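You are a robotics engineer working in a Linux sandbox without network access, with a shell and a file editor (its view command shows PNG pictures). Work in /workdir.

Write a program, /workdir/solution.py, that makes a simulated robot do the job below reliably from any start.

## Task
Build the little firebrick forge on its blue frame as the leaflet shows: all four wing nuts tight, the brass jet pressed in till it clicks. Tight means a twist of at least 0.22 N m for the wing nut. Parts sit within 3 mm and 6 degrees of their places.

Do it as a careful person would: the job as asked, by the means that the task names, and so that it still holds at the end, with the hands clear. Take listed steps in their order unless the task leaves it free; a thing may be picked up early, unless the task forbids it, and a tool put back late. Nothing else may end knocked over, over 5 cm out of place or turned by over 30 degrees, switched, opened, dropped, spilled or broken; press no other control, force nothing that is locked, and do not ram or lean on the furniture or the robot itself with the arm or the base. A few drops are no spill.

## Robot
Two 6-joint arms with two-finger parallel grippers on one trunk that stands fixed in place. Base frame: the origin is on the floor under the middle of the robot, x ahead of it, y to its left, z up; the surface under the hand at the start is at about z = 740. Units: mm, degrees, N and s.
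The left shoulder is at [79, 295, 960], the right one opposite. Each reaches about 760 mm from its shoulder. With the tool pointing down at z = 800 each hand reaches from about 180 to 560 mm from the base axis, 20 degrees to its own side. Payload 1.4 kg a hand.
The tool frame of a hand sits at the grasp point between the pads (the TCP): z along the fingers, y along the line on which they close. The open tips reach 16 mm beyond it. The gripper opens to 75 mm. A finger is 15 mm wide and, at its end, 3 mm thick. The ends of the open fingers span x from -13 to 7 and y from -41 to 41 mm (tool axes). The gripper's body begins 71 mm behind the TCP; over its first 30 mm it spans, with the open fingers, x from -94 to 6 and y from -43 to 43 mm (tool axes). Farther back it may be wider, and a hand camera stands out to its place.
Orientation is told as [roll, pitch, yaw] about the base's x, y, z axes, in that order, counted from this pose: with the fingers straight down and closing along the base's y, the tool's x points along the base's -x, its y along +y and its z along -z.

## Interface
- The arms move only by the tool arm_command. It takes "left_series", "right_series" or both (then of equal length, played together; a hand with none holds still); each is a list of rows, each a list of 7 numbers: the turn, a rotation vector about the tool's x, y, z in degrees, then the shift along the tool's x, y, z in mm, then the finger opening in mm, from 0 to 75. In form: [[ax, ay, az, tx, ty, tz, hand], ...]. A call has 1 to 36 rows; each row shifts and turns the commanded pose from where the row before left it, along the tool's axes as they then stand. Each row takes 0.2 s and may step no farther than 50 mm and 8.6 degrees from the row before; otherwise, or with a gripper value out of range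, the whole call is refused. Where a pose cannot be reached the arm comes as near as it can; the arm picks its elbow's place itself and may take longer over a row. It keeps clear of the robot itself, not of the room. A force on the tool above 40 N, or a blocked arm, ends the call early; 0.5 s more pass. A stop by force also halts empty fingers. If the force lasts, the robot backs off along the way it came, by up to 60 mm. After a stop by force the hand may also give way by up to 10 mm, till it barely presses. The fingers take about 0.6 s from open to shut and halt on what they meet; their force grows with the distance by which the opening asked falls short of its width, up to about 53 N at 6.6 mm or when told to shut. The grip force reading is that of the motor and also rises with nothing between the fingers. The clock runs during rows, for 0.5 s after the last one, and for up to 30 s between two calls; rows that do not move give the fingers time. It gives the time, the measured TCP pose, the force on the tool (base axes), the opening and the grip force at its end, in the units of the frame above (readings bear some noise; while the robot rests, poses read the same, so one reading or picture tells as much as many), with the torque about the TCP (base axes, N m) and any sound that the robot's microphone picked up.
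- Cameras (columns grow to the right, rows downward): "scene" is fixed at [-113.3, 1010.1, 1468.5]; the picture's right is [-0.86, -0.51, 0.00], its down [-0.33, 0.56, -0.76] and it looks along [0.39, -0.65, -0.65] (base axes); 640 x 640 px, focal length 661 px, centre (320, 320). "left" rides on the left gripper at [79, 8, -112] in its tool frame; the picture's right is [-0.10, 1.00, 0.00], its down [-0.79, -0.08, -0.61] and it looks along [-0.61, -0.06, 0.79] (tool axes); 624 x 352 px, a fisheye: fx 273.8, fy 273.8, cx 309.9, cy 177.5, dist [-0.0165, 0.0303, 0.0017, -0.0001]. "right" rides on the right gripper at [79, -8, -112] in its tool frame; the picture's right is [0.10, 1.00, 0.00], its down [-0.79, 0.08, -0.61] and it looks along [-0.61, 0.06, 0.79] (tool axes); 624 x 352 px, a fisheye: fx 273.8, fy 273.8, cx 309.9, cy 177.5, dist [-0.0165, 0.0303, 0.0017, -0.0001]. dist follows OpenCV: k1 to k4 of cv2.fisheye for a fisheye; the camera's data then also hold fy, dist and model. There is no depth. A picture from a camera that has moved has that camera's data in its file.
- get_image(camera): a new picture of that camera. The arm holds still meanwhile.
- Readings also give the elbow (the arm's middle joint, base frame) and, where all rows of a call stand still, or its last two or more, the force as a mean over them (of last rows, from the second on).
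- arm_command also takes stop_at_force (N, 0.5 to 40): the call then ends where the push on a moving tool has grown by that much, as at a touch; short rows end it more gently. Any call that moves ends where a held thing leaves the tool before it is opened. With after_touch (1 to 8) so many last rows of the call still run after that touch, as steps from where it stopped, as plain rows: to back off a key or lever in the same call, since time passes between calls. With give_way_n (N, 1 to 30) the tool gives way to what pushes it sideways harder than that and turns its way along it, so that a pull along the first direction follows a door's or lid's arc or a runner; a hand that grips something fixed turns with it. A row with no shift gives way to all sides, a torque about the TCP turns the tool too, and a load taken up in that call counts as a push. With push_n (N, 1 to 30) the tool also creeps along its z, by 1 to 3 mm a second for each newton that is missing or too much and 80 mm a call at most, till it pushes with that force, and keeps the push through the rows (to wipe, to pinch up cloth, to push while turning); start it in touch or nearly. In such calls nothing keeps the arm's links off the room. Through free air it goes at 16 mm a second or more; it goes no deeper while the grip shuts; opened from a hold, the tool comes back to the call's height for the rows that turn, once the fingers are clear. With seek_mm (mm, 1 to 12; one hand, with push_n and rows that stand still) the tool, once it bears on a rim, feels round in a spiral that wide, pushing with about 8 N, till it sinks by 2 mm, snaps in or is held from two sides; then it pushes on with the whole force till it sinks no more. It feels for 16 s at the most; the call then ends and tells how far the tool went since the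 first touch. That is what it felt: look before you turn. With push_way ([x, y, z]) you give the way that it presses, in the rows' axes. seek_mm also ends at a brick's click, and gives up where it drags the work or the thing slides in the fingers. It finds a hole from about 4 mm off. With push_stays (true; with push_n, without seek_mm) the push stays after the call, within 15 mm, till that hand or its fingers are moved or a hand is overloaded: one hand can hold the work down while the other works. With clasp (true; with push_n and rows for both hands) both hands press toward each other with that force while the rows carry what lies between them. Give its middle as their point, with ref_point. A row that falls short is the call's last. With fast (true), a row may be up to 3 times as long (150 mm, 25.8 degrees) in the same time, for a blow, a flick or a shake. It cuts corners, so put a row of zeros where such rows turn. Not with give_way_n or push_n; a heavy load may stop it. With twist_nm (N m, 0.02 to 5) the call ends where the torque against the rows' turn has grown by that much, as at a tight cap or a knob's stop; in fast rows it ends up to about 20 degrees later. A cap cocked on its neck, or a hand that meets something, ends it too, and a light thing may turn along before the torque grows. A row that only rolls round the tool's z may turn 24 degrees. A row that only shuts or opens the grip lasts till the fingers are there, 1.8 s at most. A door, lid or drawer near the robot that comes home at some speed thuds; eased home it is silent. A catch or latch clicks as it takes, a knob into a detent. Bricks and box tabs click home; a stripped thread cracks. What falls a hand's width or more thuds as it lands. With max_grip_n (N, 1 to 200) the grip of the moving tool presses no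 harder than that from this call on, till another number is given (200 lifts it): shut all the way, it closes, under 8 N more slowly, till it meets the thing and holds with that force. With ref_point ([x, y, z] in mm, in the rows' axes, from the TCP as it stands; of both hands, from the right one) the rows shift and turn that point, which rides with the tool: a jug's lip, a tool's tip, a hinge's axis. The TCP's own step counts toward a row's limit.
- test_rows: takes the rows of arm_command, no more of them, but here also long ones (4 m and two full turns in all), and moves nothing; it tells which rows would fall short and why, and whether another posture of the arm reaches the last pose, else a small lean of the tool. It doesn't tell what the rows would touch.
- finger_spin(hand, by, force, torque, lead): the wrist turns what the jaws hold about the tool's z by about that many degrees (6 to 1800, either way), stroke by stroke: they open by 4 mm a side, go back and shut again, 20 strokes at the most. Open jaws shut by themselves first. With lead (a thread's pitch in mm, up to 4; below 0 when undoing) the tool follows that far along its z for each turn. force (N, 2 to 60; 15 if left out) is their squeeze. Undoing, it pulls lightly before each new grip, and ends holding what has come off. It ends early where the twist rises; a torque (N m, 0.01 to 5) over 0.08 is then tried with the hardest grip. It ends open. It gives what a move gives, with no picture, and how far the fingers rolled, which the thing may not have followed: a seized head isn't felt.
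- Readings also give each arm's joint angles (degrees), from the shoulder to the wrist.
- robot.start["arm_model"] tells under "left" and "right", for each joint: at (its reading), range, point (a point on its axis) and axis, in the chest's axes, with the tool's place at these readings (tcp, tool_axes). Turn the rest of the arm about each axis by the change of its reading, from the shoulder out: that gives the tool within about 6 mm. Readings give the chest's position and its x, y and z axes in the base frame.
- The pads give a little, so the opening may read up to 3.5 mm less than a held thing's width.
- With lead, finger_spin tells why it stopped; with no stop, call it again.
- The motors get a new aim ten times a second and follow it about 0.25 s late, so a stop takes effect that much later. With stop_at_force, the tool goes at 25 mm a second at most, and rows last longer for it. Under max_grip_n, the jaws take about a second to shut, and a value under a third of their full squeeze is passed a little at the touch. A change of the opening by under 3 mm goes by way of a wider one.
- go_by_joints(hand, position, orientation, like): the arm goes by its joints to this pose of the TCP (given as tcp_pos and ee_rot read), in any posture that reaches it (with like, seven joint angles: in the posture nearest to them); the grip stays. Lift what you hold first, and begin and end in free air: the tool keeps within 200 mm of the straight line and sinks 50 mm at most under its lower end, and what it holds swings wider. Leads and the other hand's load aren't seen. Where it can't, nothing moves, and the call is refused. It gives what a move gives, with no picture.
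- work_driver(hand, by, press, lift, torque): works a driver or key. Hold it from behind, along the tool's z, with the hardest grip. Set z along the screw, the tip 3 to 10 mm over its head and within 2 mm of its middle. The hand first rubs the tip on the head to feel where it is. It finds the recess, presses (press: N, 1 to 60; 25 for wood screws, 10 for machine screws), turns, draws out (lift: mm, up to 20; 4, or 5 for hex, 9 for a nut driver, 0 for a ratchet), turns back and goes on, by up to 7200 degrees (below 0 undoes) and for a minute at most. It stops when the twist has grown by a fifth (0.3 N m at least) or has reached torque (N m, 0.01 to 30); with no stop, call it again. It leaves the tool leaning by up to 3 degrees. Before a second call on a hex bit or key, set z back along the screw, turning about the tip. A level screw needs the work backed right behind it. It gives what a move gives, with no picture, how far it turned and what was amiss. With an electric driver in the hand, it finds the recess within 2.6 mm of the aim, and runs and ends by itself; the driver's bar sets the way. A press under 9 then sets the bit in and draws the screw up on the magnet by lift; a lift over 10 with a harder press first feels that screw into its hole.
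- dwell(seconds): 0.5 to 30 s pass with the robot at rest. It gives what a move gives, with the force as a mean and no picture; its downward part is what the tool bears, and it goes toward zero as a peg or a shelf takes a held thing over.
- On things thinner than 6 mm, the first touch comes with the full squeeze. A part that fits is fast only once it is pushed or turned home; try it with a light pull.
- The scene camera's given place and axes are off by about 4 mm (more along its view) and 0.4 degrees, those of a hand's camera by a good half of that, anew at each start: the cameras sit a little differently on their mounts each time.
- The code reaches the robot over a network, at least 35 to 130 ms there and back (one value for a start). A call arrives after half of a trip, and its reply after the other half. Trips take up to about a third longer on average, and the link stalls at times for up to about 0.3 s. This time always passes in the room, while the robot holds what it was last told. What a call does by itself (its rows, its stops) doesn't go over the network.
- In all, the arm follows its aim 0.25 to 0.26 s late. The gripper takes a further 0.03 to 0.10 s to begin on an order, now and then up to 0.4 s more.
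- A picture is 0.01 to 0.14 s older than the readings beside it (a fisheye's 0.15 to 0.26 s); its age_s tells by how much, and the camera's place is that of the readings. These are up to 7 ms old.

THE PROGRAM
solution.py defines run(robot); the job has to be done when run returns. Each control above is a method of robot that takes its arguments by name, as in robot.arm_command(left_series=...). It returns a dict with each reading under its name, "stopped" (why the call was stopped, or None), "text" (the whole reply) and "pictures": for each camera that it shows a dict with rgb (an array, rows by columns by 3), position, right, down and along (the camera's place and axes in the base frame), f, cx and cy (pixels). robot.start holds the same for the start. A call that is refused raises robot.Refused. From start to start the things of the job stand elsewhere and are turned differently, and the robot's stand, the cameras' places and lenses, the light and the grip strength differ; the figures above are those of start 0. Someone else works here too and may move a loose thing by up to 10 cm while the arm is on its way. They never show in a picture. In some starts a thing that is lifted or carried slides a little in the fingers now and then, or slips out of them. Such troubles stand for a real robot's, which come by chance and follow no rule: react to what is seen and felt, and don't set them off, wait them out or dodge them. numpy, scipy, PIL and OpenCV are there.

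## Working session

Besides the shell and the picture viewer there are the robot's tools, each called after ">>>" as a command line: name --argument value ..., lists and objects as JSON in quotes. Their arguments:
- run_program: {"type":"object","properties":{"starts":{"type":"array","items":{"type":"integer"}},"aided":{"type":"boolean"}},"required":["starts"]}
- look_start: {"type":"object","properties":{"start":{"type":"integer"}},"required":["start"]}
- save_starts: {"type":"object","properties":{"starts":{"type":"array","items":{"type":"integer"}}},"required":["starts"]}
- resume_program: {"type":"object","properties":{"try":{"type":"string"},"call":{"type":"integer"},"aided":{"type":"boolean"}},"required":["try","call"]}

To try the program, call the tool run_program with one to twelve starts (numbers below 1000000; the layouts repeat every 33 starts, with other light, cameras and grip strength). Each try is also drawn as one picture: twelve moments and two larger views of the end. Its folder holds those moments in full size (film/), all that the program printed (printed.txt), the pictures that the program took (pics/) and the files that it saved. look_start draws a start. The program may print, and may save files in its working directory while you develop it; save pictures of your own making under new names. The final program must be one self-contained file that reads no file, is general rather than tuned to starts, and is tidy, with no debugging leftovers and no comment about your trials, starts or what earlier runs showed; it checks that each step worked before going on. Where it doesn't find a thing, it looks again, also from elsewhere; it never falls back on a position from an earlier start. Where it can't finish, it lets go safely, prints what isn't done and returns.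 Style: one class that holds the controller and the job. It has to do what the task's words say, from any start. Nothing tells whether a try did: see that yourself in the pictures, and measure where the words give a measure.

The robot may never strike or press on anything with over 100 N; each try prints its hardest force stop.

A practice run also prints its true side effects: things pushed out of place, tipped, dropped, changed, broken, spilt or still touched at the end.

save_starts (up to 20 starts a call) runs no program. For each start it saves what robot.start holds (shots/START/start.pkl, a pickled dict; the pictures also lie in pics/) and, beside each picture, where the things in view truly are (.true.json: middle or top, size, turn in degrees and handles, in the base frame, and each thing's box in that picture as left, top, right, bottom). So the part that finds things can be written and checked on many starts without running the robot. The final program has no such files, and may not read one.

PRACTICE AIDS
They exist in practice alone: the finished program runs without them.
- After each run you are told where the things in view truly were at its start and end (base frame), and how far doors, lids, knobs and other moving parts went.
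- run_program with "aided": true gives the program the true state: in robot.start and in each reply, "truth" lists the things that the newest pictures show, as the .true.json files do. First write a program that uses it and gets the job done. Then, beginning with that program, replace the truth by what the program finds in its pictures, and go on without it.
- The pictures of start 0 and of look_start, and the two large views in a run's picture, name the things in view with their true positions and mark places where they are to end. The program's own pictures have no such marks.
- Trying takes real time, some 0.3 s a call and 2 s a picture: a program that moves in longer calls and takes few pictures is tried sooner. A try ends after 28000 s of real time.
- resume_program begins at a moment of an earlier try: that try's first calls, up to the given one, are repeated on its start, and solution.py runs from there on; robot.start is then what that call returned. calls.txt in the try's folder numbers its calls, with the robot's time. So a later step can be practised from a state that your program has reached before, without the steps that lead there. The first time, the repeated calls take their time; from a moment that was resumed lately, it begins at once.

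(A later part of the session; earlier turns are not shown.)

```bash
cd /workdir; cat src/g_move.py src/h_plan.py; cat dev/harness.py
```

```text
    # ------------------------------------------------------------ planning ways

    def posture(self, arm, tools):
        """The joint readings at which the tool truly has these poses, and their spare range."""
        q, spare = backward(arm.base, inverse(self.foot(arm)) @ tools)
        q = q - arm.errors[OFFSET]
        return q, np.minimum(spare, np.minimum(q - JOINT_LOW, JOINT_HIGH - q).min(-1) + 2)

    def tool_at(self, arm, q):
        return self.foot(arm) @ forward(arm.base, q + arm.errors[OFFSET])

    def obstacles(self, arm, but=(), partner=True):
        table = self.table
        room = [(TRUNK, np.eye(4)), (SLAB, shift(z=TABLE_Z)),
                (SLAB, shift(y=table.right + 8) @ turn('x', -90)),
                (SLAB, shift(table.back) @ turn('y', -90))]
        return (room + partner * self.arm_bodies(self.other(arm))
                + [(SHAPES[t.kind], self.where(t)) for t in self.things
                   if t is not arm.held and t not in but])

    def clearance(self, arm, tools, opening, obstacles, load=None, far=15.):
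        """For each tool pose, how far the arm and its load (shape, pose in hand) keep off."""
        links = link_poses(arm.base, backward(arm.base, tools)[0])[1:4]
        palm, *fingers = self.hand_bodies(tools, opening)
        bodies = ([(*finger, 0) for finger in fingers] + [(*palm, 3), (CAMERA_ARM, tools, 2)]
                  + [(*link, 5) for link in zip(ARM_LINKS[1:], links[1:])])
        if load:
            bodies.append((load[0], tools @ load[1], 0))
        least = np.full(len(tools), far)
        for form, poses, extra in bodies:
            middles = apply(poses, form.centre[None])[:, 0]
            for other, pose in obstacles:
                near = (least > -8) & (norm(middles - apply(pose, other.centre))
                                       < form.radius + other.radius + far)
                if near.any():
                    least[near] = np.minimum(
                        least[near], gaps(form, poses[near], other, pose, far + extra) - extra)
        return least

    def route(self, arm, goal, partner=True):
        """Postures that lead to the goal pose with nothing in the way, or None."""
        obstacles = self.obstacles(arm, partner=partner)
        load = arm.held and (SHAPES[arm.held.kind], arm.held.pose)

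        def room(q):
            return self.clearance(arm, self.tool_at(arm, q), arm.opening, obstacles, load, 20.)

        ends = np.array([arm.tool, goal])
        nodes = self.posture(arm, ends)[0]
        tight = room(nodes)
        stops = [tool_pose(arm.base, q[0], reach, z, tilt, q[5]) for q in nodes for reach, z, tilt
                 in ((420, 930, 10), (270, 990, 0), (430, 1040, 25), (330, 1110, 30))]
        for (end, q), up in itertools.product(zip(ends, nodes), (30, 65, 105, 145, 190)):
            pivot = shift(*end[:3, 3]) @ turn('z', q[0])
            raised = shift(z=up) @ pivot @ turn('y', np.arange(0, -50, -7)) @ inverse(pivot) @ end
            stops.append(raised[(self.posture(arm, raised)[1] > 1).argmax()])
        q, spare = self.posture(arm, np.array(stops))
        nodes = np.vstack([nodes, q[(spare > 0) & (room(q) > min(tight.min() - 2, 4))]])
        lengths = np.abs((nodes[:, None] - nodes) * (1.3, 1.5, 1.2, .5, 1, 1)).max(2) + 12
        costs, checked = lengths.copy(), set()
        while True:
            way = cheapest_way(costs)
            if way is None:
                return None
            legs = set(zip(way, way[1:])) - checked
            if not legs:
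                return nodes[way]
            i, j = max(legs, key=lambda leg: (leg[1] == 1, leg[0] == 0))
            q = np.linspace(nodes[i], nodes[j], int(lengths[i, j] / 3))
            free, off = room(q), np.abs(q[:, None] - nodes[:2]).max(2)
            liked, needed = (np.minimum((tight - 2 + off * slope).min(1), most)
                             for slope, most in ((.5, 16), (.05, 4)))
            costs[i, j] += np.inf if any(free < needed) else max(0, *(liked - free)) ** 2
            checked.add((i, j))

    # ------------------------------------------------------------ moving

    def order(self, arm, q):
        """The joint angles to command for a posture, allowing for the weight that bends the arm."""
        load = self.load_torques(arm, q)
        return (q - load / STIFFNESS
                - arm.errors[GIVE] * (own_weight_torques(arm.base, q) + load))

    def play(self, orders, **options):
        """Sends rows of joint angles for one arm or both. Tells whether they ran to their end."""
        present = {arm: backward(arm.base, arm.aim)[0] for arm in orders}
        lead = max(len(line(arm.aim, forward(arm.base, orders[arm][0]), 25.)) for arm in orders)
        orders = {arm: [*np.linspace(present[arm], rows[0], lead + 1)[1:-1], *rows]
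                  for arm, rows in orders.items()}
        count = max(len(rows) for rows in orders.values())
        for part in np.array_split(np.arange(count), -(-count // 36)):
            series = {}
            for arm, rows in orders.items():
                poses = [arm.aim, *forward(arm.base, np.take(rows, part, 0, mode='clip'))]
                steps = [step_between(A, B) for A, B in zip(poses, poses[1:])]
                series[arm.hand + '_series'] = [
                    np.r_[step[3:] / DEG, step[:3], arm.grip].round(5).tolist() for step in steps]
                arm.aim = poses[-1]
            reply = self.robot.arm_command(**series, **options)
            self.take_readings(reply)
            self.listen(reply)
            if reply['stopped']:
                self.trace('stop', reply['stopped'])
                for arm in orders:
                    arm.aim = forward(arm.base, arm.q)
                    self.anchor(arm)
                    self.check_grip(arm)
                return False
        return True

    def listen(self, reply):
        """Notes the snap of the jet going home, and the pop of its coming out again."""
        sound = str(reply.get('heard'))
        if sound.rfind('snap') != sound.rfind('pop'):
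            self.clicked = sound.rfind('snap') > sound.rfind('pop')

    def rows(self, arm, path, pace, least=2, start=None):
        """Rows that lead from the present command, or from start, through these postures."""
        orders = np.array([self.order(arm, q) for q in path])
        if start is None:
            start = backward(arm.base, arm.aim)[0]
        return eased(orders + np.linspace(start - orders[0], 0, len(path)), pace, least)

    def rows_along(self, arm, way, pace):
        rows = [None]
        for a, b in zip(way, way[1:]):
            rows += list(self.rows(arm, np.linspace(a, b, 16), pace, start=rows[-1]))
        return rows[1:]

    def travel(self, goals):
        """Takes one arm or both through free air to their goal poses."""
        ways = {arm: self.route(arm, goal, len(goals) == 1) for arm, goal in goals.items()}
        if any(way is None for way in ways.values()):
            raise Setback('no free way')
        if not self.play({arm: self.rows_along(arm, way, 45) for arm, way in ways.items()}):
            raise Setback(self.reply['stopped'])
        for arm in goals:
            self.check_command(arm)

    def check_command(self, arm):
        """In free air, more strain than friction explains means that a row has fallen short."""
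        if (np.abs(self.strain(arm)) > FRICTION + .8).any():
            self.trace('  excess', self.strain(arm))
            self.anchor(arm)
            self.trace('  then', self.strain(arm))

    def anchor(self, arm):
        """Makes sure that the robot's commanded pose is the one that is kept here."""
        R = arm.aim @ DOWN
        angles = np.arctan2(R[2, 1], R[2, 2]), -np.arcsin(R[2, 0]), np.arctan2(R[1, 0], R[0, 0])
        try:
            reply = self.robot.go_by_joints(
                hand=arm.hand, position=R[:3, 3].tolist(), orientation=np.degrees(angles).tolist(),
                like=self.reply[arm.hand + '_joint angles'])
        except self.robot.Refused as refusal:
            self.trace('  anchor refused', refusal)
            reply = self.robot.dwell(seconds=.5)
        self.take_readings(reply)

    @staticmethod
    def home(arm):
        return tool_pose(arm.base, 12 + 24 * arm.side, 225, 990)

    def reach(self, arm, goal):
        """Takes a hand to the goal, with the other one out of the way."""
        idle = self.other(arm)
        if norm((idle.tool - self.home(idle))[:3, 3]) > 30:
            self.travel({idle: self.home(idle)})
        self.travel({arm: goal})

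    def straight_rows(self, arm, goal, pace=14., least=2, start=None):
        """Rows for a straight move, each joint led by as much as its friction holds it back."""
        start = arm.tool if start is None else start
        path, spare = self.posture(arm, np.array([start, *line(start, goal)]))
        if spare[-1] < min(spare[0] - .5, -2):
            raise Setback('the place is out of reach')
        orders = np.array([self.order(arm, q) for q in path])
        return eased(orders, pace, least) + .9 * np.clip(path[-1] - path[0], -FRICTION, FRICTION)

    def glide(self, arm, goal, pace=14.):
        return self.play({arm: self.straight_rows(arm, goal, pace)})

    def lift(self, arm, height, pace=14.):
        """Raises a hand by that much, or as far as it can."""
        poses = shift(z=np.linspace(height, 0, 12)) @ arm.tool
        spare = self.posture(arm, poses)[1]
        self.glide(arm, poses[(spare >= min(spare[-1], -1)).argmax()], pace)

    @staticmethod
    def thrust(arm, point, force):
        """What has to be added to the joints' command for a force at a point."""
        return joint_torques(arm.base, arm.q, point, force) / STIFFNESS

    def relax(self, arm):
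        self.play({arm: [arm.q + arm.lag / 2, arm.q]})

    def settle(self, arm, goal, within, point=FINGERTIP, height=1.3, twist=1.5):
        """Corrects the command till a point of the tool is where it is at the goal pose.

        The last bit is left to the wrist, whose joints move in the smallest jerks.
        """
        for count in range(7):
            miss = apply(goal, point) - apply(arm.tool, point)
            spin = (arm.tool[:3, :3] @ step_between(arm.tool, goal)[3:])[2] / DEG
            loose = 1 + count / 6
            if max(norm(miss[:2]) / within, abs(miss[2]) / height, abs(spin) / twist) < loose:
                break
            if abs(miss[2]) > height * loose or norm(miss[:2]) > 3:
                change = .8 * np.diff(self.posture(arm, np.array([arm.tool, goal]))[0], axis=0)[0]
            else:
                level = shift(*apply(arm.tool, point))
                J = adjoint(inverse(level) @ arm.tool) @ jacobian(arm.base, arm.q)
                J = J[[0, 1, 5], 3:] * [[1 / within], [1 / within], [1 / DEG / twist]]
                change = np.r_[0, 0, 0, 1.1 * np.linalg.solve(
                    J.T @ J + .2 * np.eye(3), J.T @ np.r_[miss[:2] / within, spin / twist])]
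            strain = self.strain(arm)
            lead = .7 * np.clip(2 * change, -FRICTION, FRICTION)
            wanted = change + np.where((lead - strain) * change > .05, lead, strain)
            change = np.clip(wanted, -.6 - 1.5 * FRICTION, .6 + 1.5 * FRICTION) - strain
            if np.abs(change).max() < .02:
                break
            self.play({arm: [arm.q + arm.lag + change]})
        self.trace('  settle', count, miss, spin)
        return norm(apply(goal, point) - apply(arm.tool, point))

    def grip(self, arm, opening, **options):
        arm.grip = float(np.clip(opening, 0, 75))
        self.play({arm: [arm.q + arm.lag]}, **options)

    def look(self, arm):
        """Takes a picture with a hand's camera."""
        picture = self.robot.get_image(camera=arm.hand)['pictures'][arm.hand]
        self.views = self.views[-23:] + [self.make_view(arm, picture)]
        return self.views[-1]

    def observe(self, arm, moved=None, doubt=SHOVE):
        """Looks, and tells whether a thing that may have moved by about the doubt was seen."""
        if moved:
            moved.doubt += doubt
        self.sight_all(self.look(arm))
        return bool(moved and moved.fit and moved.fit.good)

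    def survey(self):
        """Looks over the table with both hands and finds everything on it."""
        self.things, self.views = [], []
        for pair in SURVEY:
            self.travel({arm: tool_pose(arm.base, bearing, reach, 990, tilt,
                                        roll + self.dice.uniform(-20, 20) * min(self.whim, 1))
                         for arm, (bearing, reach, tilt, roll) in zip(self.arms, pair)})
            for arm in self.arms:
                self.sight_fingers(self.look(arm))
        if not self.find_frame():
            raise Setback('the frame is not to be seen')
        self.find_table()
        self.find_leaflet()
        for kind in SHAPES:
            self.find(kind, self.views, self.whole_table())
            if kind == 'bar':
                for view in self.revisit(self.views):
                    self.sight_all(view)
        self.surveyed = True

    def look_at(self, spot, size):
        """Looks with a free hand, from somewhere near, at an area of that size around a spot."""
        points, plans = spot + circle(size, 0)[:-1:8], []
        bodies = [(SHAPES[t.kind], self.where(t), -1.) for t in self.things]
        for arm in self.arms:
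            bearing = np.degrees(np.arctan2(*(spot - arm.base)[1::-1]))
            choices = self.dice.uniform((bearing - 25, 260, 830, 0, -70),
                                        (bearing + 25, 600, 1020, 45, 70), (150, 5))
            tools = np.array([tool_pose(arm.base, *choice) for choice in choices])
            tools = tools[(self.posture(arm, tools)[1] > 4) & (arm.held is None)]
            tools = tools[self.clearance(arm, tools, 75, self.obstacles(arm, partner=False),
                                         far=30.) > 29]
            for tool in tools:
                back = inverse(tool @ CAMERA[arm.hand])
                local = apply(back, points)
                hand = [(*body, 2.) for body in self.hand_bodies(tool, 75)]
                shown = (in_picture(self.views[0].lens, project(self.views[0].lens, local))
                         & ~hidden(local, [(form, back @ T, grow) for form, T, grow in bodies + hand]))
                plans.append((shown.mean() / max(norm(local).mean(), 230), arm, tool))
        for _, arm, tool in sorted(plans, key=lambda plan: -plan[0])[:1]:
            arm.grip = arm.opening = 75
            self.reach(arm, tool)
            self.observe(arm)

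    def search(self, kind, last):
        """Looks for a missing thing around where it was last, and then all over the table."""
        spots = self.whole_table()[35:-50:55, 45:-20:55].reshape(-1, 3)
        near = np.r_[last[:2], TABLE_Z] + np.vstack([np.zeros((2, 3)), circle(90, 0)[:-1:14]])
        for count, spot in enumerate([*near, *spots[np.argsort(norm(spots - last))]]):
            if not self.missing(kind):
                return
            self.trace('SEARCH', kind, spot)
            self.look_at(spot + 10 * EZ, 60)
            if count:
                self.find(kind, self.views[-min(count + 1, 4):],
                          grid(*(spot[:2, None] + (-220, 220))))
        if self.missing(kind):
            raise Setback(f'a {kind} is not to be found')

    # ------------------------------------------------------------ choosing holds

    def merits(self, arm, tools, way, opening, obstacles, least=1.5, leeway=1.):
        """How good each tool pose is to come down to by this way; -inf if it won't do."""
        stack = way[:, None] @ tools
        q, spare = self.posture(arm, stack)
        spare, room = spare.min(0), np.full(len(tools), 9.)
        for poses in [*stack, shift(z=30) @ stack[-1], shift(z=60) @ stack[-1]]:
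            live = (spare > leeway) & (room > least)
            if live.any():
                room[live] = np.minimum(room[live], self.clearance(arm, poses[live], opening,
                                                                   obstacles, far=9.))
        merit = (room + .3 * np.minimum(spare, 12)
                 - (q[0, :, 4] / 35) ** 2 - (q[0, :, 5] / 110) ** 2)
        return np.where((spare > leeway) & (room > least), merit, -np.inf)

    def options(self, arm, kind, poses, way, slack, but=(), wanted=True, more=()):
        """For each hold of a part, the merit and the tool pose at the best of these poses."""
        hold = HOLDS[kind]
        tools = poses[:, None] @ hold.poses
        wanted = np.broadcast_to(wanted, tools.shape[:2])
        merit = np.full(tools.shape[:2], -np.inf)
        merit[wanted] = self.merits(arm, tools[wanted], way, hold.width + slack,
                                    [*self.obstacles(arm, but, partner=False), *more])
        return merit.max(0), tools[merit.argmax(0), np.arange(len(hold.poses))]

    def pickups(self, arm, thing, wanted=True, but=(), more=()):
        hold = HOLDS[thing.kind]
        return self.options(arm, thing.kind, self.where(thing) @ hold.headings, hold.way, 14,
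                            [thing, *but], wanted, more)

    def graspable(self, thing, **surroundings):
        return any(self.pickups(arm, thing, **surroundings)[0].max() > -np.inf for arm in self.arms)

    def touching(self, bodies, but=None):
        """The loose parts that come near any of these shapes at their poses."""
        return [thing for thing in self.loose() if thing is not but and any(
            gaps(form, pose[None], SHAPES[thing.kind], self.where(thing), 6.)[0] < 5
            for form, pose in bodies)]

    def askew(self, arm, thing, but=()):
        """Like pickups, for a thing that the closing fingers have to turn their way."""
        hold, form, pose = HOLDS[thing.kind], SHAPES[thing.kind], self.where(thing)
        tips = apply(hold.poses, FINGERTIP[None])[:, 0]
        pivots = shift(*tips.T * (thing.kind != 'nut'))
        obstacles = self.obstacles(arm, [thing, *but], partner=False)
        angles = np.arange(10, 91, 10) if thing.kind == 'nut' else np.array([10, 20, 28, 35, 42])
        angles = np.r_[angles, -angles, angles, -angles][:, None]
        turned = (pose @ turn('z', np.repeat([0, 180], len(angles) // 2)[:, None]) @ pivots
                  @ turn('z', angles) @ inverse(pivots))
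        tools = turned @ hold.poses
        merit = self.merits(arm, tools.reshape(-1, 4, 4), hold.way, hold.wide,
                            obstacles + [(form, pose)])
        live = np.flatnonzero(merit > -np.inf)
        for other in obstacles[2:]:
            merit[live[gaps(form, turned.reshape(-1, 4, 4)[live], *other, 3.) < 2]] -= 50
        merit = merit.reshape(len(angles), -1) - np.abs(angles) / 5
        return merit.max(0), tools[merit.argmax(0), np.arange(len(tips))]

    def free_spots(self, thing, arms, reserved):
        """Free poses on the table for a thing, those that suit these arms best first."""
        form = SHAPES[thing.kind]
        x, y, yaw = np.mgrid[self.table.front + 30:640:25, -520:600:25,
                             0:form.period or 1:30].reshape(3, -1)
        poses = shift(x, y, TABLE_Z) @ turn('z', yaw)
        cost = norm(poses[:, :2, 3] - self.where(thing)[:2, 3]) / 250
        for arm in arms:
            out = poses[:, :2, 3] - arm.base[:2]
            radial = np.abs((unit(out) * poses[:, :2, 0]).sum(1))
            cost += ((norm(out) - 350) / 90) ** 2 - radial * bool(form.period)
        corners = apply(poses, form.hull[:8])
        cost[(self.table_margin(corners).min(1) < 15) | (corners[..., 0].min(1) < 195)] = np.inf
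        cost[y < self.table.right + 100] = np.inf
        others = [(SHAPES[t.kind], self.where(t)) for t in self.things if t is not thing]
        for other, pose in [*others, *reserved, (FORGE, self.where(self.frame))]:
            live = np.flatnonzero(cost < 12)
            room = gaps(form, poses[live], other, pose, 70.)
            cost[live] += np.where(room < 20, np.inf, (70 - room) / 70 * other.high[2] / 80)
        while cost.min() < 12:
            best = cost.argmin()
            yield poses[best]
            cost[np.hypot(x - x[best], y - y[best]) + np.abs(yaw - yaw[best]) < 45] = np.inf

    def by_the_trunk(self, thing):
        """Whether the thing is a bar that lies so close along the trunk that it must be raked."""
        pose = self.where(thing)
        return (thing.kind == 'bar' and pose[0, 3] < 240 and abs(pose[0, 0]) < .7
                and not self.graspable(thing, but=self.things))

    def choose_site(self):
        """Where to build so that both hands reach: the pose, and the things that are in the way."""
        start = self.where(self.frame)
        yaw = heading(start) - np.clip(wrap(heading(start), 90), -26, 26)
        farthest = 400 + 25 * np.sin(yaw * DEG) ** 2
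        nearest = 400 if any(map(self.by_the_trunk, self.things)) else max(self.table.front + 100, 350)
        x, y = np.mgrid[nearest:farthest + 21:10, -40:81:10].reshape(2, -1)
        sites = shift(x, y, TABLE_Z) @ turn('z', yaw)
        cost = (norm(sites[:, :2, 3] - start[:2, 3]) / 300 + (y / 60) ** 4
                + (np.maximum(x - farthest + 20, 0) / 35) ** 2)
        sweeps = np.array([[start @ motion(step_between(start, site) * part)
                            for part in np.linspace(.15, 1, 7)] for site in sites])
        blocked = {}
        for thing in self.things:
            if thing is not self.frame:
                room = gaps(FORGE, sweeps.reshape(-1, 4, 4), SHAPES[thing.kind],
                            self.where(thing), 40.).reshape(len(sites), -1)
                blocked[thing] = room.min(1) < 9
                fixed = thing.kind in ('rest', 'pipe', 'leaflet')
                cost += blocked[thing] * (100 if fixed else 1) + fixed * (40 - room[:, -1]) / 20
        best = cost.argmin()
        return sweeps[best], [thing for thing in blocked if blocked[thing][best]]

    def stud_holds(self, site):
        """For each hand a tool pose, in the frame's axes, on one of two opposite studs."""
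        hold, start, found = HOLDS['stud'], self.where(self.frame), {}
        for arm, stud in itertools.product(self.arms, STUDS):
            tools = ((shift(*stud) @ hold.headings)[:, None] @ hold.poses).reshape(-1, 4, 4)
            merit = np.tile(hold.merits, len(hold.headings))
            for pose in (start, site):
                obstacles = self.obstacles(arm, [self.frame], False) + [(SHAPES['frame'], pose)]
                merit = merit + self.merits(arm, pose @ tools, hold.way, 36, obstacles)
            found[arm, stud] = merit.max(), tools[merit.argmax()]
        pairs = [{arm: found[arm, (arm.side * x, arm.side * y)] for arm in self.arms}
                 for x, y in STUDS if apply(site, np.array([x, y, 0]))[1] > site[1, 3]]
        best = max(pairs, key=lambda pair: sum(merit for merit, _ in pair.values()))
        if min(merit for merit, _ in best.values()) == -np.inf:
            raise Setback('the frame is out of reach')
        return {arm: tool for arm, (_, tool) in best.items()}


# ================= development harness
import pickle, time, traceback, sys
np.set_printoptions(precision=1, suppress=True, linewidth=200)
class Wrap:
    def __init__(s, robot, n=0):
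        s.r, s.n, s.start, s.Refused, s.t = robot, n, robot.start, robot.Refused, 0
        s.log = open('log.txt', 'w'); s.truth = {}; s.limit = time.time() + 3600
    def __getattr__(s, name):
        def call(**kw):
            s.n += 1
            r = getattr(s.r, name)(**kw)
            s.t = r.get('time', s.t)
            if r.get('truth'):
                s.truth = r['truth']
                with open('truth.pkl', 'ab') as f: pickle.dump((s.n, s.t, s.truth), f)
            if time.time() > s.limit: raise SystemError('wall clock')
            extra = {k: v for k, v in r.items() if not k.startswith(('left_', 'right_', 'left joints', 'right joints', 'chest', 'time', 'text', 'truth', 'pictures', 'taken', 'stopped', 'age'))}
            if extra: print(f'[{s.n} {s.t:.0f}]', name, extra, file=s.log, flush=True)
            return r
        return call
class Pk(pickle.Pickler):
    def persistent_id(s, o):
        if o is Record: return 'R'
        for k, f in enumerate(FORMS):
            if o is f: return k
class Un(pickle.Unpickler):
    def persistent_load(s, k): return Record if k == 'R' else FORMS[k]
FORMS = [PALM, CAMERA_ARM, *FINGERS.values(), *ARM_LINKS]
KIND = {'forge frame':'frame','flat firebrick':'flat','bored firebrick':'bored','long firebrick':'long','short firebrick':'short','clamp bar':'bar','burner nozzle':'nozzle','burner pipe':'pipe','air bell':'bell','wing nut':'nut','burner rest':'rest'}
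class Dev(ForgeBuilder):
    def trace(s, *w):
        print(f'[{s.robot.n} {s.robot.t:.0f}]', *['%.2f' % x if isinstance(x, float) else x for x in w], file=s.robot.log, flush=True)
    def checkpoint(s, name):
        s.trace('CHECKPOINT', name, time.strftime('%H:%M:%S'), '%.0f' % time.process_time())
        d = {k: v for k, v in s.__dict__.items() if k != 'robot'}
        if name != 'survey': d['views'] = []
        Pk(open(f'ck_{s.robot.n}.pkl', 'wb')).dump(d)
    def play(s, orders, **k):
        r = ForgeBuilder.play(s, orders, **k)
        with open('moves.pkl', 'ab') as f:
            for a in orders: pickle.dump((s.robot.n, a.hand, a.q, a.lag, s.load_torques(a, a.q), s.reply[a.hand + '_ft_force'], s.reply[a.hand + '_torque'], a.opening, a.held and a.held.kind, a.base, a.tool), f)
        return r
    def look(s, arm):
        v = ForgeBuilder.look(s, arm); v.n = s.robot.n
        return v
    def sight_all(s, view, *a, **k):
        r = ForgeBuilder.sight_all(s, view, *a, **k)
        s.place_view(view)
        with open('seen.pkl', 'ab') as f:
            pickle.dump((view.n, view.arm.hand, view.camera, view.arm.tool, view.arm.opening, [(t.kind, s.where(t)) for t in s.things], view.arm.q, view.arm.lag, view.arm.errors), f)
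        return r
def begin(robot, resume=None):
    if resume:
        import glob
        n = resume[1]; b = Dev.__new__(Dev); b.__dict__ = Un(open(f'/workdir/runs/{resume[0]}/ck_{n}.pkl', 'rb')).load(); b.robot = Wrap(robot, n)
        return b
    return Dev(Wrap(robot))
```

```bash
cd /workdir; ls runs | tail -8; awk -F'[][ ]' '$2>=878 && $2<=1000' runs/047_start127/log.txt | cut -c1-210 | grep -v "inhand\|settle" | head -120
```

```text
045_start98
046_start28
047_start102
047_start105
047_start110
047_start113
047_start119
047_start127
[880 1702]   see nozzle 273 0.78 0.53
[882 1705]   grip 28.40
[884 1706]   see nozzle 220 0.75 0.57
[884 1706] BRING [396.9 -17.7 857.9] [40.8 28.8 85.  45.9  2.7  9. ]
[885 1709] stop stopped in row 7 (right hand): the held thing left the tool; the commanded pose is now the measured one
[886 1710] SETBACK part 16, nozzle the nozzle is not in the hand
[889 1711]   see frame 291 0.70 0.73
[893 1715]   see frame 179 0.84 0.68 ~ nozzle! 268 0.13 0.00 bored 32 0.83 0.16
[893 1715] CHECKPOINT part 16, nozzle 23:53:37 109
[893 1715] LOST nozzle 10 [ 495.6 -307.4  864.8]
[893 1715] SEARCH nozzle [ 495.6 -307.4  740. ]
[895 1717]   see frame 189 0.83 0.73
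[895 1717] SEARCH nozzle [ 495.6 -307.4  740. ]
[897 1720]   see frame 232 0.85 0.76
[897 1720] candidate nozzle [ 428.6 -446.4] 0.00 0.63
[897 1720] confirm nozzle [ 428.6 -446.4] 0.79
[897 1720] FETCH nozzle 25.16 [11, 12]
[897 1720] PICK nozzle right [ 421.6 -443.5  791. ] tilt 28 [ 1.8  0.  36.1] [-23.1  25.3 122.8   5.3   9.8  22.7]
[899 1722]   see frame 248 0.85 0.73 nozzle 274 0.75 0.54
[902 1725]   see frame 200 0.84 0.74 nozzle 282 0.65 0.32
[904 1728]   grip 30.40
[906 1730]   see frame 253 0.86 0.72 nozzle 235 0.69 0.40
[906 1730] BRING [397.2 -17.6 857.9] [40.5 21.6 97.7 32.5  3.2  8.1]
[908 1735]   see frame 38 0.75 0.54 bored 206 0.84 0.85 nozzle 236 0.77 0.76
[908 1735] CHECKPOINT held nozzle 23:54:00 112
[910 1738]   see frame 51 0.77 0.48 bored 207 0.81 0.79 nozzle 236 0.76 0.76
[910 1738]   peck 20.70 [0.2 0.1] -> [ 0.5 -2.5 23.6] [-0.  -0.1 -0. ] [-0.1  1.2  0.7 -0.7  0.  -0. ] ray [-0.6  0.5 -0.6]
[912 1741]   see frame 51 0.71 0.41 bored 210 0.82 0.80 nozzle 220 0.80 0.76
[912 1741]   peck 20.70 [-0.3  1.9] -> [ 0.6 -0.9 15.5] [-0.4 -0.7 -0. ] [-0.   0.6  0.   0.   0.1 -0.2] ray [-0.6  0.5 -0.7]
[914 1743]   see frame 49 0.71 0.43 bored 195 0.82 0.77 nozzle 214 0.77 0.76
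[914 1743]   peck -2 [-0.3  1.9] -> [-0.4  0.3 -0.6] [-0.2 -0.4 -0. ] [-0.2  1.8  1.4 -0.7  0.4  0.2] ray [-0.6  0.5 -0.7]
[917 1747]   released 46.10
[918 1747]   see frame 42 0.70 0.44 bored 192 0.82 0.86 nozzle 269 0.81 0.77
[918 1747] PUT nozzle [ 0.4 -0.   0.3] [ 0.1 -0.5  0. ] 0.81
[918 1747] DONE nozzle [ 0.4 -0.4  0.5]
[918 1747] CHECKPOINT part 17, pipe 23:54:22 112
[918 1747] FETCH pipe 25.13 [9, 9]
[918 1747] PICK pipe right [ 296.8 -370.3  826.6] tilt 20 [ 0.6 -0.2 56.9] [-15.   -3.6 146.1  17.   -1.6   0. ]
[920 1750]   see frame 246 0.85 0.70 pipe 198 0.79 0.56
[922 1752]   see frame 248 0.87 0.78 pipe 239 0.81 0.70
[924 1756]   grip 20.90
[926 1758]   see frame 247 0.85 0.72 pipe 154 0.74 0.53
[926 1758] BRING [396.1 -18.1 883.9] [40.8 26.5 78.3 54.4  2.6  9.3]
[927 1762]   excess [ 0.   1.1 -1.4  0.5  0.4  0.2]
[928 1763]   then [ 0.   0.8 -0.9  0.4  0.3  0.2]
[929 1763]   see frame 30 0.74 0.55 bored 174 0.88 0.98 pipe 153 0.72 0.55 nozzle 241 0.79 0.86
[929 1763] CHECKPOINT held pipe 23:54:41 113
[931 1766]   see frame 30 0.77 0.52 bored 180 0.87 0.94 pipe 129 0.80 0.62 nozzle 239 0.81 0.78
[931 1766]   peck 17 [ 0.7 -0.2] -> [ 0.3  0.  16.2] [ 0.1  0.  -0. ] [ 0.   0.5  0.1  0.2 -0.  -0.1] ray [-0.5  0.4 -0.8]
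[933 1768]   see frame 31 0.81 0.51 bored 182 0.85 0.87 pipe 108 0.82 0.79 nozzle 238 0.82 0.83
[933 1768]   peck -2 [ 0.7 -0.2] -> [ 0.1  0.4 -0.3] [ 0.2 -0.   0. ] [ 0.   1.1  1.1 -0.2  0.2 -0.1] ray [-0.5  0.4 -0.8]
[936 1773]   released 36.80
[937 1773]   see frame 33 0.78 0.60 bored 171 0.88 0.96 pipe 168 0.83 0.75 nozzle 226 0.81 0.86
[937 1773] PUT pipe [ 2.8 -1.3  0.2] [-0.6 -1.4 -0. ] 0.83
[937 1773] DONE pipe [ 1.8 -0.6  0.9]
[937 1773] CHECKPOINT part 18, bell 23:54:59 114
[937 1773] FETCH bell 24.83 [6, 7]
[937 1773] PICK bell right [ 536.  -488.9  790.5] tilt 28 [ 1.6 -0.6 35.6] [-21.1  46.4  86.3  18.7   0.7   5. ]
[939 1778]   see bell 318 0.88 1.00
[942 1780]   see bell 332 0.85 0.99
[944 1783]   grip 49.10
[946 1785]   see bell 296 0.82 1.00
[946 1785] BRING [395.9 -19.5 950.9] [40.1 19.5 79.2 52.9  4.3 10.1]
[948 1790]   see bored 116 0.89 0.97 bell 294 0.80 0.98 pipe 118 0.85 0.73 nozzle 176 0.83 0.84
[948 1790] CHECKPOINT held bell 23:55:21 115
[950 1793]   see frame 21 0.85 0.89 bored 144 0.88 0.98 bell 294 0.82 0.95 pipe 49 0.80 0.56 nozzle 237 0.77 0.79
[950 1793]   peck 15 [1.5 0.1] -> [ 3.6 -2.5  4.1] [-1.2 -1.  -0. ] [ 0.1 -0.4 -0.6  0.2 -0.  -0. ] ray [-0.6  0.4 -0.7]
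[952 1795]   see frame 23 0.84 0.90 bored 138 0.88 0.96 bell 294 0.83 0.95 pipe 53 0.85 0.55 nozzle 240 0.78 0.79
[952 1795]   peck -2 [1.5 0.1] -> [0.3 0.1 0.8] [-0.   0.3  0. ] [ 0.2  0.3  1.2 -0.3 -0.3 -0.1] ray [-0.6  0.4 -0.7]
[955 1799]   released 65.00
[956 1799]   see frame 13 0.86 0.96 bored 107 0.89 0.97 bell 324 0.86 0.94 pipe 39 0.83 0.45 nozzle 158 0.82 0.76
[956 1799] PUT bell [-0.6  1.   0.7] [0.2 0.4 0. ] 0.86
[956 1799] DONE bell [ 0.7 -0.3  0.8]
[956 1799] CHECKPOINT part 19, jet 23:55:43 115
[956 1799] FETCH jet -inf [6, 6]
[956 1799] PARK jet [232.  55.] 21.66
[956 1799] PICK jet left [ 202.4 -163.1  776.6] tilt 0 [-2.  0. 20.] [-68.6  61.2  59.   58.3  -1.5  68.4]
[958 1811]   excess [-0.1  1.4 -1.4  0.5  0.3  0.5]
[959 1812]   then [-0.1  1.  -1.   0.5  0.3  0.5]
[960 1812]   see frame 46 0.74 0.97 ~ jet! 88 0.38 0.09
[960 1812] SETBACK part 19, jet the jet is not where it was
[963 1814]   see frame 47 0.79 0.97 ~ jet! 86 0.34 0.00
[966 1816]   see
[966 1816] CHECKPOINT part 19, jet 23:56:01 118
[966 1816] LOST jet 4 [ 203.8 -163.1  762. ]
[968 1819]   see frame 98 0.61 0.77 jet 68 0.89 1.00
[968 1819] FETCH jet -inf [6, 6]
[968 1819] PARK jet [232.  55.] 21.66
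[968 1819] PICK jet left [ 202.  -163.1  776.6] tilt 0 [-2.  0. 20.] [-68.7  61.1  59.1  58.2  -1.5  68.5]
[970 1822]   see frame 47 0.67 0.97 jet 87 0.46 0.10
[973 1825]   see frame! 39 0.40 0.02 ~ rest! 328 0.38 0.03 ~ jet! 121 0.32 0.00
[975 1829]   grip 14.60
[977 1830]   see frame 49 0.76 0.93 ? jet 82 0.58 0.05
[977 1830] BRING [232.  55. 740.] [-59.   31.8 116.   33.5  -1.2 -22.2]
[979 1836]   see frame 165 0.68 0.61 jet 93 0.81 0.96
[982 1839]   see frame 162 0.71 0.65 jet 93 0.79 0.85
[985 1844]   released 30.70
[986 1844]   see frame 163 0.66 0.66 jet 88 0.49 0.25
[986 1844] FETCH jet 23.54 [6, 6]
[986 1844] PICK jet right [237.5  47.6 777. ] tilt 36 [-2.8  0.  23.3] [ 58.5  27.9 125.2  -2.7  22.9  37.2]
[989 1855]   see frame 56 0.86 0.92 ~ jet! 136 0.17 0.06
[989 1855] SETBACK part 19, jet the jet is not where it was
[992 1857]   see frame 291 0.71 0.72
[995 1858]   see frame 60 0.85 0.91 ~ jet! 141 0.17 0.10
[995 1858] CHECKPOINT part 19, jet 23:56:51 123
[995 1858] LOST jet 4 [236.5  53.9 761.9]
[998 1869]   see frame 132 0.70 0.62 jet 68 0.52 0.37
[998 1869] FETCH jet 22.39 [6, 6]
[998 1869] PICK jet right [238.6  43.3 776.2] tilt 44 [-3.9 -0.  23.9] [ 55.4  27.1 132.3 -15.   29.2  36.9]
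```

```bash
cd /workdir; cat src/b_shapes.py src/d_pictures.py
```

```text
# ---------------------------------------------------------------- shapes
# A solid is a row: round or not, z from, z to, then middle x, y and half sizes x, y at both ends.

def block(x, y, z, top=None):
    """A box over the ranges x, y and z; top gives other x and y ranges for its end at z[1]."""
    ends = [[(a[0] + a[1]) / 2, (b[0] + b[1]) / 2, abs(a[1] - a[0]) / 2, abs(b[1] - b[0]) / 2]
            for a, b in ((x, y), top or (x, y))]
    return [[0, *z, *ends[0], *ends[1]]]


def cuboid(length, width, height):
    return block((-length / 2, length / 2), (-width / 2, width / 2), (0, height))


def lathe(*profile, x=0., y=0.):
    """A turned body; the profile lists (radius, z)."""
    return [[1, z0, z1, x, y, r0, r0, x, y, r1, r1]
            for (r0, z0), (r1, z1) in zip(profile, profile[1:]) if z1 > z0]


def circle(radius, z, x=0., y=0.):
    a = np.linspace(0, 2 * np.pi, 41)
    return np.c_[x + radius * np.cos(a), y + radius * np.sin(a), np.full(len(a), z)]


def creases(solid):
    """The sharp edges of a solid, as lines through points."""
    ends = ((solid[1], *solid[3:7]), (solid[2], *solid[7:11]))
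    if solid[0]:
        return [circle(r, z, x, y) for z, x, y, r, _ in ends]
    corners = ((1, 1), (-1, 1), (-1, -1), (1, -1), (1, 1))
    rims = [np.array([(x + i * a, y + j * b, z) for i, j in corners]) for z, x, y, a, b in ends]
    return rims + [np.array(pair) for pair in zip(rims[0][:4], rims[1][:4])]


def beads(path, spacing):
    """Evenly spread points on a line, each with the piece of line that it stands for."""
    out = []
    for a, b in zip(path[:-1], path[1:]):
        n = max(int(norm(b - a) / spacing), 1)
        out.append(np.c_[a + (np.arange(n)[:, None] + .5) / n * (b - a),
                         np.tile((b - a) / n, (n, 1))])
    return np.vstack(out)


def shape(*pieces, marks=(), outline=None, spacing=1., **facts):
    """Pieces are (colour, solids); marks are further edges; outline replaces the solids' edges."""
    solids = np.array([solid for _, part in pieces for solid in part], float)
    colours = np.array([list(COLOURS).index(colour) for colour, part in pieces for _ in part])
    paths = [(colours[0], np.array(path, float)) for path in (outline or marks)]
    if not outline:
        paths += [(c, path) for c, solid in zip(colours, solids) for path in creases(solid)]
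    paths = {path.tobytes(): (c, beads(path, spacing)) for c, path in paths}.values()
    edges = np.vstack([np.c_[found, np.full(len(found), c)] for c, found in paths])
    corners = [np.vstack(creases(solid)) for solid in solids]
    middles = np.array([(c.min(0) + c.max(0)) / 2 for c in corners])
    low, high = np.vstack(corners).min(0), np.vstack(corners).max(0)
    wires = [path for solid in solids for path in creases(solid)]
    wires += [path for solid in solids if solid[0] for path in np.stack(creases(solid), 1)[::5]]
    return Record(solids=solids, colours=colours, edges=edges, middles=middles, low=low, high=high,
                  radii=np.array([norm(c - m).max() for c, m in zip(corners, middles)]),
                  centre=(low + high) / 2, radius=norm(high - low) / 2,
                  hull=thinned(np.vstack([beads(path, spacing)[:, :3] for path in wires]),
                               5 * spacing), **facts)


def thinned(points, spacing):
    """Some of the points, the outermost first, so that none is farther than spacing from them."""
    gap = norm(points - points.mean(0)) + 1e4
    chosen = []
    while gap.max() > spacing:
        chosen.append(points[gap.argmax()])
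        gap = np.minimum(gap, norm(points - chosen[-1]))
    return np.array(chosen)


def section(solids, z):
    """Middle and half sizes of the solids at the heights z."""
    part = np.clip((z - solids[..., 1]) / (solids[..., 2] - solids[..., 1]), 0, 1)[..., None]
    cut = solids[..., 3:7] + part * (solids[..., 7:] - solids[..., 3:7])
    return cut[..., :2], cut[..., 2:]


def distance(solids, points):
    """Distance of the points from the nearest of the solids, below zero inside."""
    nearest = np.inf
    for solid in solids:
        middle, half = section(solid, points[..., 2])
        off = np.abs(points[..., :2] - middle)
        if solid[0]:
            side = norm(off) - half[..., 0]
        else:
            side = norm(np.maximum(off - half, 0)) + np.minimum((off - half).max(-1), 0)
        end = np.maximum(solid[1] - points[..., 2], points[..., 2] - solid[2])
        nearest = np.minimum(nearest, np.hypot(np.maximum(side, 0), np.maximum(end, 0))
                             + np.minimum(np.maximum(side, end), 0))
    return nearest


def pierces(solids, a, b, grow):
    """Whether each stretch from a to b runs through its solid, grown by that much."""
    rise = b[:, 2] - a[:, 2] + 1e-9
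    cuts = np.sort([(solids[:, 1] - grow - a[:, 2]) / rise,
                    (solids[:, 2] + grow - a[:, 2]) / rise], 0).clip(0, 1)
    ends = a + cuts[..., None] * (b - a)
    middle, half = section(solids, ends[..., 2])
    off, half = ends[..., :2] - middle, half + grow[:, None]
    over = np.concatenate([off - half, -off - half], -1)
    crossing = over[0] / (over[0] - over[1] + 1e-9)
    in_box = (~(over > 0).all(0).any(1) & (np.where(over[0] > 0, crossing, 0).max(1)
                                           < np.where(over[1] > 0, crossing, 1).min(1)))
    way, widening = off[1] - off[0], half[1, :, 0] - half[0, :, 0]
    square = (way ** 2).sum(1) - widening ** 2
    slope = (way * off[0]).sum(1) - widening * half[0, :, 0]
    part = np.where(square > 1e-9, -slope / np.maximum(square, 1e-9), square + 2 * slope < 0)
    part = part.clip(0, 1)
    in_cone = norm(off[0] + part[:, None] * way) < half[0, :, 0] + part * widening
    return (cuts[0] < cuts[1]) & np.where(solids[:, 0] > 0, in_cone, in_box)


def hidden(points, bodies):
    """Which points lie behind any of the bodies (shape, pose, growth), seen from the origin."""
    out = np.zeros(len(points), bool)
    counts = [len(form.solids) for form, _, _ in bodies]
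    poses = np.repeat([T for _, T, _ in bodies], counts, 0)
    grow = np.repeat([g for _, _, g in bodies], counts)
    solids, middles, radii = (np.concatenate([getattr(form, name) for form, _, _ in bodies])
                              for name in ('solids', 'middles', 'radii'))
    middles = apply(poses, middles[:, None])[:, 0]
    along = (unit(points) @ middles.T).clip(0, None)
    ray, k = np.nonzero(((middles ** 2).sum(1) - along ** 2 < (radii + 2 * np.abs(grow)) ** 2)
                        & (along - radii < norm(points)[:, None]))
    back = inverse(poses)[k]
    ends = apply(back, points[ray, None])[:, 0]
    out[ray[pierces(solids[k], back[:, :3, 3], ends, grow[k])]] = True
    return out


def contours(form, eye):
    """The edges of a shape, with the outlines of its round solids as seen from the eye."""
    found = [form.edges]
    for (is_round, z0, z1, x, y, r0, *_, r1), colour in zip(form.solids, form.colours):
        if not is_round:
            continue
        cosine = (r0 + (r1 - r0) * (eye[2] - z0) / (z1 - z0)) / (norm(eye[:2] - (x, y)) + 1e-9)
        for side in (1, -1) if abs(cosine) < 1 else ():
            a = np.arctan2(eye[1] - y, eye[0] - x) + side * np.arccos(cosine)
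            ends = [(x + r * np.cos(a), y + r * np.sin(a), z) for r, z in ((r0, z0), (r1, z1))]
            points = beads(np.array(ends), 1.)
            found.append(np.c_[points, np.full(len(points), colour)])
    return np.vstack(found)


def gaps(form, poses, other, pose, far):
    """Distance between a shape at each of the poses and another shape, told up to far."""
    between = inverse(pose) @ poses
    out = np.full(len(poses), far)
    near = np.flatnonzero(distance(other.solids, apply(between, form.centre[None]))[:, 0]
                          < form.radius + far)
    if len(near):
        out[near] = np.minimum(
            distance(other.solids, apply(between[near], form.hull)).min(1),
            distance(form.solids, apply(inverse(between[near]), other.hull)).min(1))
    return np.minimum(out, far)


# ---------------------------------------------------------------- pictures

LIGHT = ((np.arange(256) / 255) ** 1.5).astype(np.float32)
TONE_AXES = np.float32([[1 / 3, 1, 0], [1 / 3, -1, -1], [1 / 3, 0, 1]])
TONE_CELLS = 40
TONE_LOW, TONE_STEP = np.float32([-2, -.6, -.75]), np.float32([.085, .033, .037])


def colour_table():
    """For each colour and each cell of tones, the chance that the tone belongs to the colour."""
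    tones = TONE_LOW + TONE_STEP * np.indices([TONE_CELLS] * 3).reshape(3, -1).T
    chances = []
    for weight, scatter, knots in COLOURS.values():
        best = 0
        for tone in beads(np.array(knots), .1)[:, :3]:
            wide = scatter * (1 + max(-tone[0], 0))
            off = (((tones - tone) / (.16, .025 * wide, .035 * wide)) ** 2).sum(1)
            best = np.maximum(best, weight * (1 + off / 8) ** -5.5 / wide)
        chances.append(best)
    rivals = np.full((len(COLOURS),) * 2, .1)
    rivals[0] = rivals[:, 0] = rivals[np.diag_indices(len(COLOURS))] = 1
    return np.float32(chances / (rivals @ chances + 1e-4))


CHANCES = colour_table()


def colour_chance(view, colour, pixels):
    return CHANCES[colour, sample(view.tones, pixels, cv2.INTER_NEAREST)]


def make_lens(picture):
    angles = np.linspace(0, 1.6, 800)
    bent = angles * np.polyval([*picture['dist'][::-1], 1], angles ** 2)
    return Record(focal=np.array([picture['f'], picture['fy']]), angles=angles, bent=bent,
                  centre=np.array([picture['cx'], picture['cy']]),
                  size=np.array(picture['rgb'].shape[1::-1]))


def project(lens, points):
    off_axis = np.hypot(points[..., 0], points[..., 1]) + 1e-9
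    bent = np.interp(np.arctan2(off_axis, points[..., 2]), lens.angles, lens.bent)
    return points[..., :2] * (bent / off_axis)[..., None] * lens.focal + lens.centre


def rays(lens, pixels):
    flat = (pixels - lens.centre) / lens.focal
    angle = np.interp(norm(flat), lens.bent, lens.angles)[..., None]
    return np.concatenate([unit(flat) * np.sin(angle), np.cos(angle)], -1)


def in_picture(lens, pixels):
    off = pixels - (lens.size - 1) / 2
    return (np.abs(off) < lens.size / 2 - 4).all(-1) & (norm(off) < lens.size[0] / 2 - 8)


def sample(image, pixels, method=cv2.INTER_LINEAR):
    return cv2.remap(image, pixels.astype(np.float32), None, method,
                     borderMode=cv2.BORDER_REPLICATE)


def visible_edges(lens, form, M, others):
    """Points on those edges that show of a shape whose pose in the camera's axes is M."""
    edges = contours(form, inverse(M)[:3, 3])
    pixels = project(lens, apply(M, edges[:, :3]))
    along = project(lens, apply(M, edges[:, :3] + edges[:, 3:6])) - pixels
    length = norm(along) * in_picture(lens, pixels)
    keep = np.flatnonzero(np.diff(np.cumsum(length) // max(1.5, length.sum() / 450), prepend=0))
    keep = keep[~hidden(apply(M, edges[keep, :3]), [(form, M, -.1)] + others)]
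    edges, pixels, along = edges[keep], pixels[keep], unit(along[keep])
    across = np.c_[-along[:, 1], along[:, 0]]
    beside = np.abs(across @ pixels.T - (across * pixels).sum(1)[:, None])
    ahead = np.abs(along @ pixels.T - (along * pixels).sum(1)[:, None])
    crowded = ((beside > .6) & (beside < 2.2) & (ahead < max(1., length.sum() / 800))
               & (np.abs(along @ along.T) > .9)).any(1)
    sides = 3000 * rays(lens, np.vstack([pixels + 1.2 * across, pixels - 1.2 * across]))
    covered = hidden(sides, [(form, M, 0.)]).reshape(2, -1).astype(int)
    points = apply(M, edges[:, :3])
    gain = np.stack([((project(lens, points + .01 * axis) - pixels) * across).sum(1) / .01
                     for axis in M[:3, :3].T], 1)
    return Record(points=edges[:, :3], pixels=pixels, across=across,
                  inward=covered[0] - covered[1], crowded=crowded,
                  colours=edges[:, 6].astype(int), gain=np.c_[gain, np.cross(edges[:, :3], gain)])


def edge_candidates(view, edges, reach):
    """Steps in the picture across each edge point: how far off they lie and how well they suit."""
    steps = np.arange(-reach - 2., reach + 2.1, .5)
    pixels = edges.pixels[:, None] + steps[:, None] * edges.across[:, None]
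    along = edges.across[:, None, ::-1] * (1, -1)
    light = cv2.LUT(view.rgb, LIGHT)
    profile = sum(sample(light, pixels + k * along, cv2.INTER_CUBIC) for k in (-1, 0, 1)) / 3
    slope = norm(profile[:, 2:] - profile[:, :-2])[:, 2:-2]
    before, here, after = slope[:, :-2], slope[:, 1:-1], slope[:, 2:]
    offsets = steps[4:-4] + .25 * (before - after) / np.minimum(before - 2 * here + after, -1e-9)
    contrast = 1.5 * here / (norm(profile[:, 4:-4]) + .03)
    worth = ((here > before) & (here >= after)) * np.clip((contrast - .04) / .16, 0, 1)
    own = colour_chance(view, edges.colours[:, None], pixels)
    ahead, behind = own[:, 8:], own[:, :-8]
    inward = edges.inward[:, None]
    inside, outside = np.where(inward > 0, ahead, behind), np.where(inward > 0, behind, ahead)
    worth *= .2 + .8 * np.where(inward == 0, .5 * np.maximum(ahead, behind),
                                inside * (1 - .6 * outside))
    best = np.argsort(-worth, 1)[:, :min(2 + reach // 3, 6)]
    return np.take_along_axis(offsets, best, 1), np.take_along_axis(worth, best, 1)


def fit_edges(view, form, M, prior, others):
    """Fits a shape to the picture, starting from the pose M with the covariance prior.

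    Gives the small motion found, the information that the picture holds about it, and the share
    of the edges that were met; or None if too little of the shape is in view.
    """
    step, stiffness = np.zeros(6), np.linalg.inv(prior)
    for attempt in range(4):
        edges = visible_edges(view.lens, form, M @ motion(step), others)
        if len(edges.pixels) < 12:
            return None
        gain = edges.gain
        trust = np.where(edges.crowded, .3, 1) / (1 + len(gain) / 30)
        spread = .5 if attempt else np.percentile(((gain @ prior) * gain).sum(1), 80) ** .5
        offsets, worth = edge_candidates(view, edges, int(min(3 * spread + 2, 30)))
        starts = np.random.default_rng(0).normal(size=(int(min(5 * spread ** 2, 150)), 6))
        tries = step + np.vstack([np.zeros(6), starts @ np.linalg.cholesky(prior).T])
        for width in np.geomspace(np.clip(.6 * spread, .9, 4), .6, 8 if spread > 1 else 4):
            misses = offsets - ((tries - step) @ gain.T)[..., None]
            chance = worth * np.exp(-.5 * (misses / width) ** 2)
            total = chance.sum(2)
            weight = trust * total / (total + .08) / (.6 * width) ** 2
            wanted = (chance * offsets).sum(2) / (total + 1e-9) + gain @ step
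            scores = (2 * np.log1p(total / .08) @ trust
                      - .5 * ((tries @ stiffness) * tries).sum(1))
            best = np.argsort(-scores)[:int(.65 * len(scores)) + 2]
            information = (gain.T * weight[best, None]) @ gain
            pull = (weight * wanted)[best] @ gain
            tries = np.linalg.solve(information + stiffness, pull[..., None])[..., 0]
        moved = np.abs(gain @ (tries[0] - step)).max()
        step = tries[0]
        if moved < 1.:
            break
    met = np.average((total / (total + .08))[best[0]],
                     weights=trust * np.where(edges.inward, 1, .3))
    inside = edges.pixels + 1.5 * edges.inward[:, None] * edges.across
    filled = colour_chance(view, edges.colours[:, None], inside[:, None]).mean()
    return Record(filled=filled, step=step, information=information[0], pull=pull[0], met=met,
                  shown=np.abs(gain @ step).mean(),
                  count=len(gain), good=met > .45 and step @ stiffness @ step < 40)


# ---------------------------------------------------------------- charts of the table

CELL = 3.


def grid(xs, ys):
    return np.dstack(np.meshgrid(np.arange(*xs, CELL), np.arange(*ys, CELL), TABLE_Z,
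                                 indexing='ij'))


def uncovered(view, bodies):
    """A mask, of a quarter of the picture's size, of what these bodies leave in sight."""
    pixels = np.mgrid[:view.lens.size[0]:4, :view.lens.size[1]:4].T
    covered = hidden(3000 * rays(view.lens, pixels.reshape(-1, 2)), bodies)
    return np.float32(in_picture(view.lens, pixels) & ~covered.reshape(pixels.shape[:2]))


def chart(views, colour, points):
    """How well the colour shows at these points in all views, the near ones counting most."""
    total, weights = 0, .03
    for view in views:
        local = apply(inverse(view.camera), points)
        pixels = project(view.lens, local)
        weight = sample(view.free, pixels / 4) * (400 / norm(local)) ** 3
        total = total + weight * (colour_chance(view, colour, pixels) - .3)
        weights = weights + weight
    return np.float32(total / weights + .3)


def match(views, form, stance, points):
    """For each point on the table, how well a shape in this stance fits there, and its turn."""
    hull = apply(stance, form.hull)
    span = CELL * (norm(hull[:, :2]).max() // CELL + 4)
    around = grid((-span, span + 1), (-span, span + 1)) * (1, 1, 0)
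    heights = form.heights if lean(stance) < 1 else hull[:, 2].max() * np.array([.3, .7])
    charts = [chart(views, form.colours[0], points + z * EZ) for z in heights]
    period = form.period if lean(stance) < 1 else 360
    best, yaws = np.full(points.shape[:2], -1.), np.zeros(points.shape[:2])
    for yaw in np.arange(0, period or 1, min(900 / span, 20)):
        kernels = []
        for z in heights:
            gap = distance(form.solids, apply(inverse(turn('z', yaw) @ stance), around + z * EZ))
            kernels.append([np.clip(.5 - gap / CELL, 0, 1), np.abs(gap - 7) < 4])
        kernels = np.float32(kernels) / np.sum(kernels, (0, 2, 3), keepdims=True)
        score = sum(cv2.filter2D(c, -1, inside - .7 * ring) for c, (inside, ring)
                    in zip(charts, kernels))
        yaws[score > best], best = yaw, np.maximum(best, score)
    return best, yaws


def end_of_wood(places, share):
    """Where the wood ends on the way along these places."""
    gone = np.convolve(share < .25, np.ones(4), 'valid') == 4
    return places[gone.argmax() if gone.any() else -1]
```

```bash
cd /workdir; cat dev/ov.py | head -40; python dev/ov.py 047_start127 1 3 960 970 973 977 979 982 986 989 995
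```

```text
# ov.py RUN SCALE COLS call... : overlays of what the filter believed -> tmp/m.png ; CROP=x0,y0,x1,y1 (in the turned picture)
import sys; sys.path.insert(0,'/workdir/dev')
from lib import *
import json
def load(f):
    out=[]; h=open(f,'rb')
    while True:
        try: out.append(pickle.load(h))
        except EOFError: return out
def picfiles(run):
    calls=[int(l.split()[0].rstrip(':.')) for l in open(f'/workdir/runs/{run}/calls.txt') if 'get_image' in l]
    files=[f for f in sorted(glob.glob(f'/workdir/runs/{run}/pics/*.png'),key=lambda f:int(os.path.basename(f).split('_')[0])) if not os.path.basename(f).startswith('000')]
    return dict(zip(calls[::-1],files[::-1]))
def show(run,n,scale=2,raw=False):
    S=load(f'/workdir/runs/{run}/seen.pkl'); s=min(S[::-1],key=lambda s:abs(s[0]-n))
    n,hand,cam,tool,op,things=s[:6]; f=picfiles(run)[n]
    pic=json.load(open(f[:-4]+'.json')); pic['rgb']=cv2.imread(f)[:,:,::-1]
    b=ForgeBuilder.__new__(ForgeBuilder); b.things=[Record(kind=k,pose=T,parent=None) for k,T in things]
    v=Record(rgb=pic['rgb'],lens=make_lens(pic),camera=cam,robot=[(*x,1.) for x in b.hand_bodies(tool,op)])
    im=cv2.resize(v.rgb[::-1,::-1,::-1],None,fx=scale,fy=scale,interpolation=cv2.INTER_CUBIC) if raw else overlay(b,v,scale)
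    if os.environ.get('CROP'):
        x0,y0,x1,y1=[int(int(x)*scale) for x in os.environ['CROP'].split(',')]; im=im[y0:y1,x0:x1]
    return im,n
if __name__=='__main__':
    R=[show(sys.argv[1],abs(int(n)),int(sys.argv[2]),int(n)<0) for n in sys.argv[4:]]
    mont([r[0] for r in R],'/workdir/tmp/m.png',int(sys.argv[3]),1,[r[1] for r in R])
```

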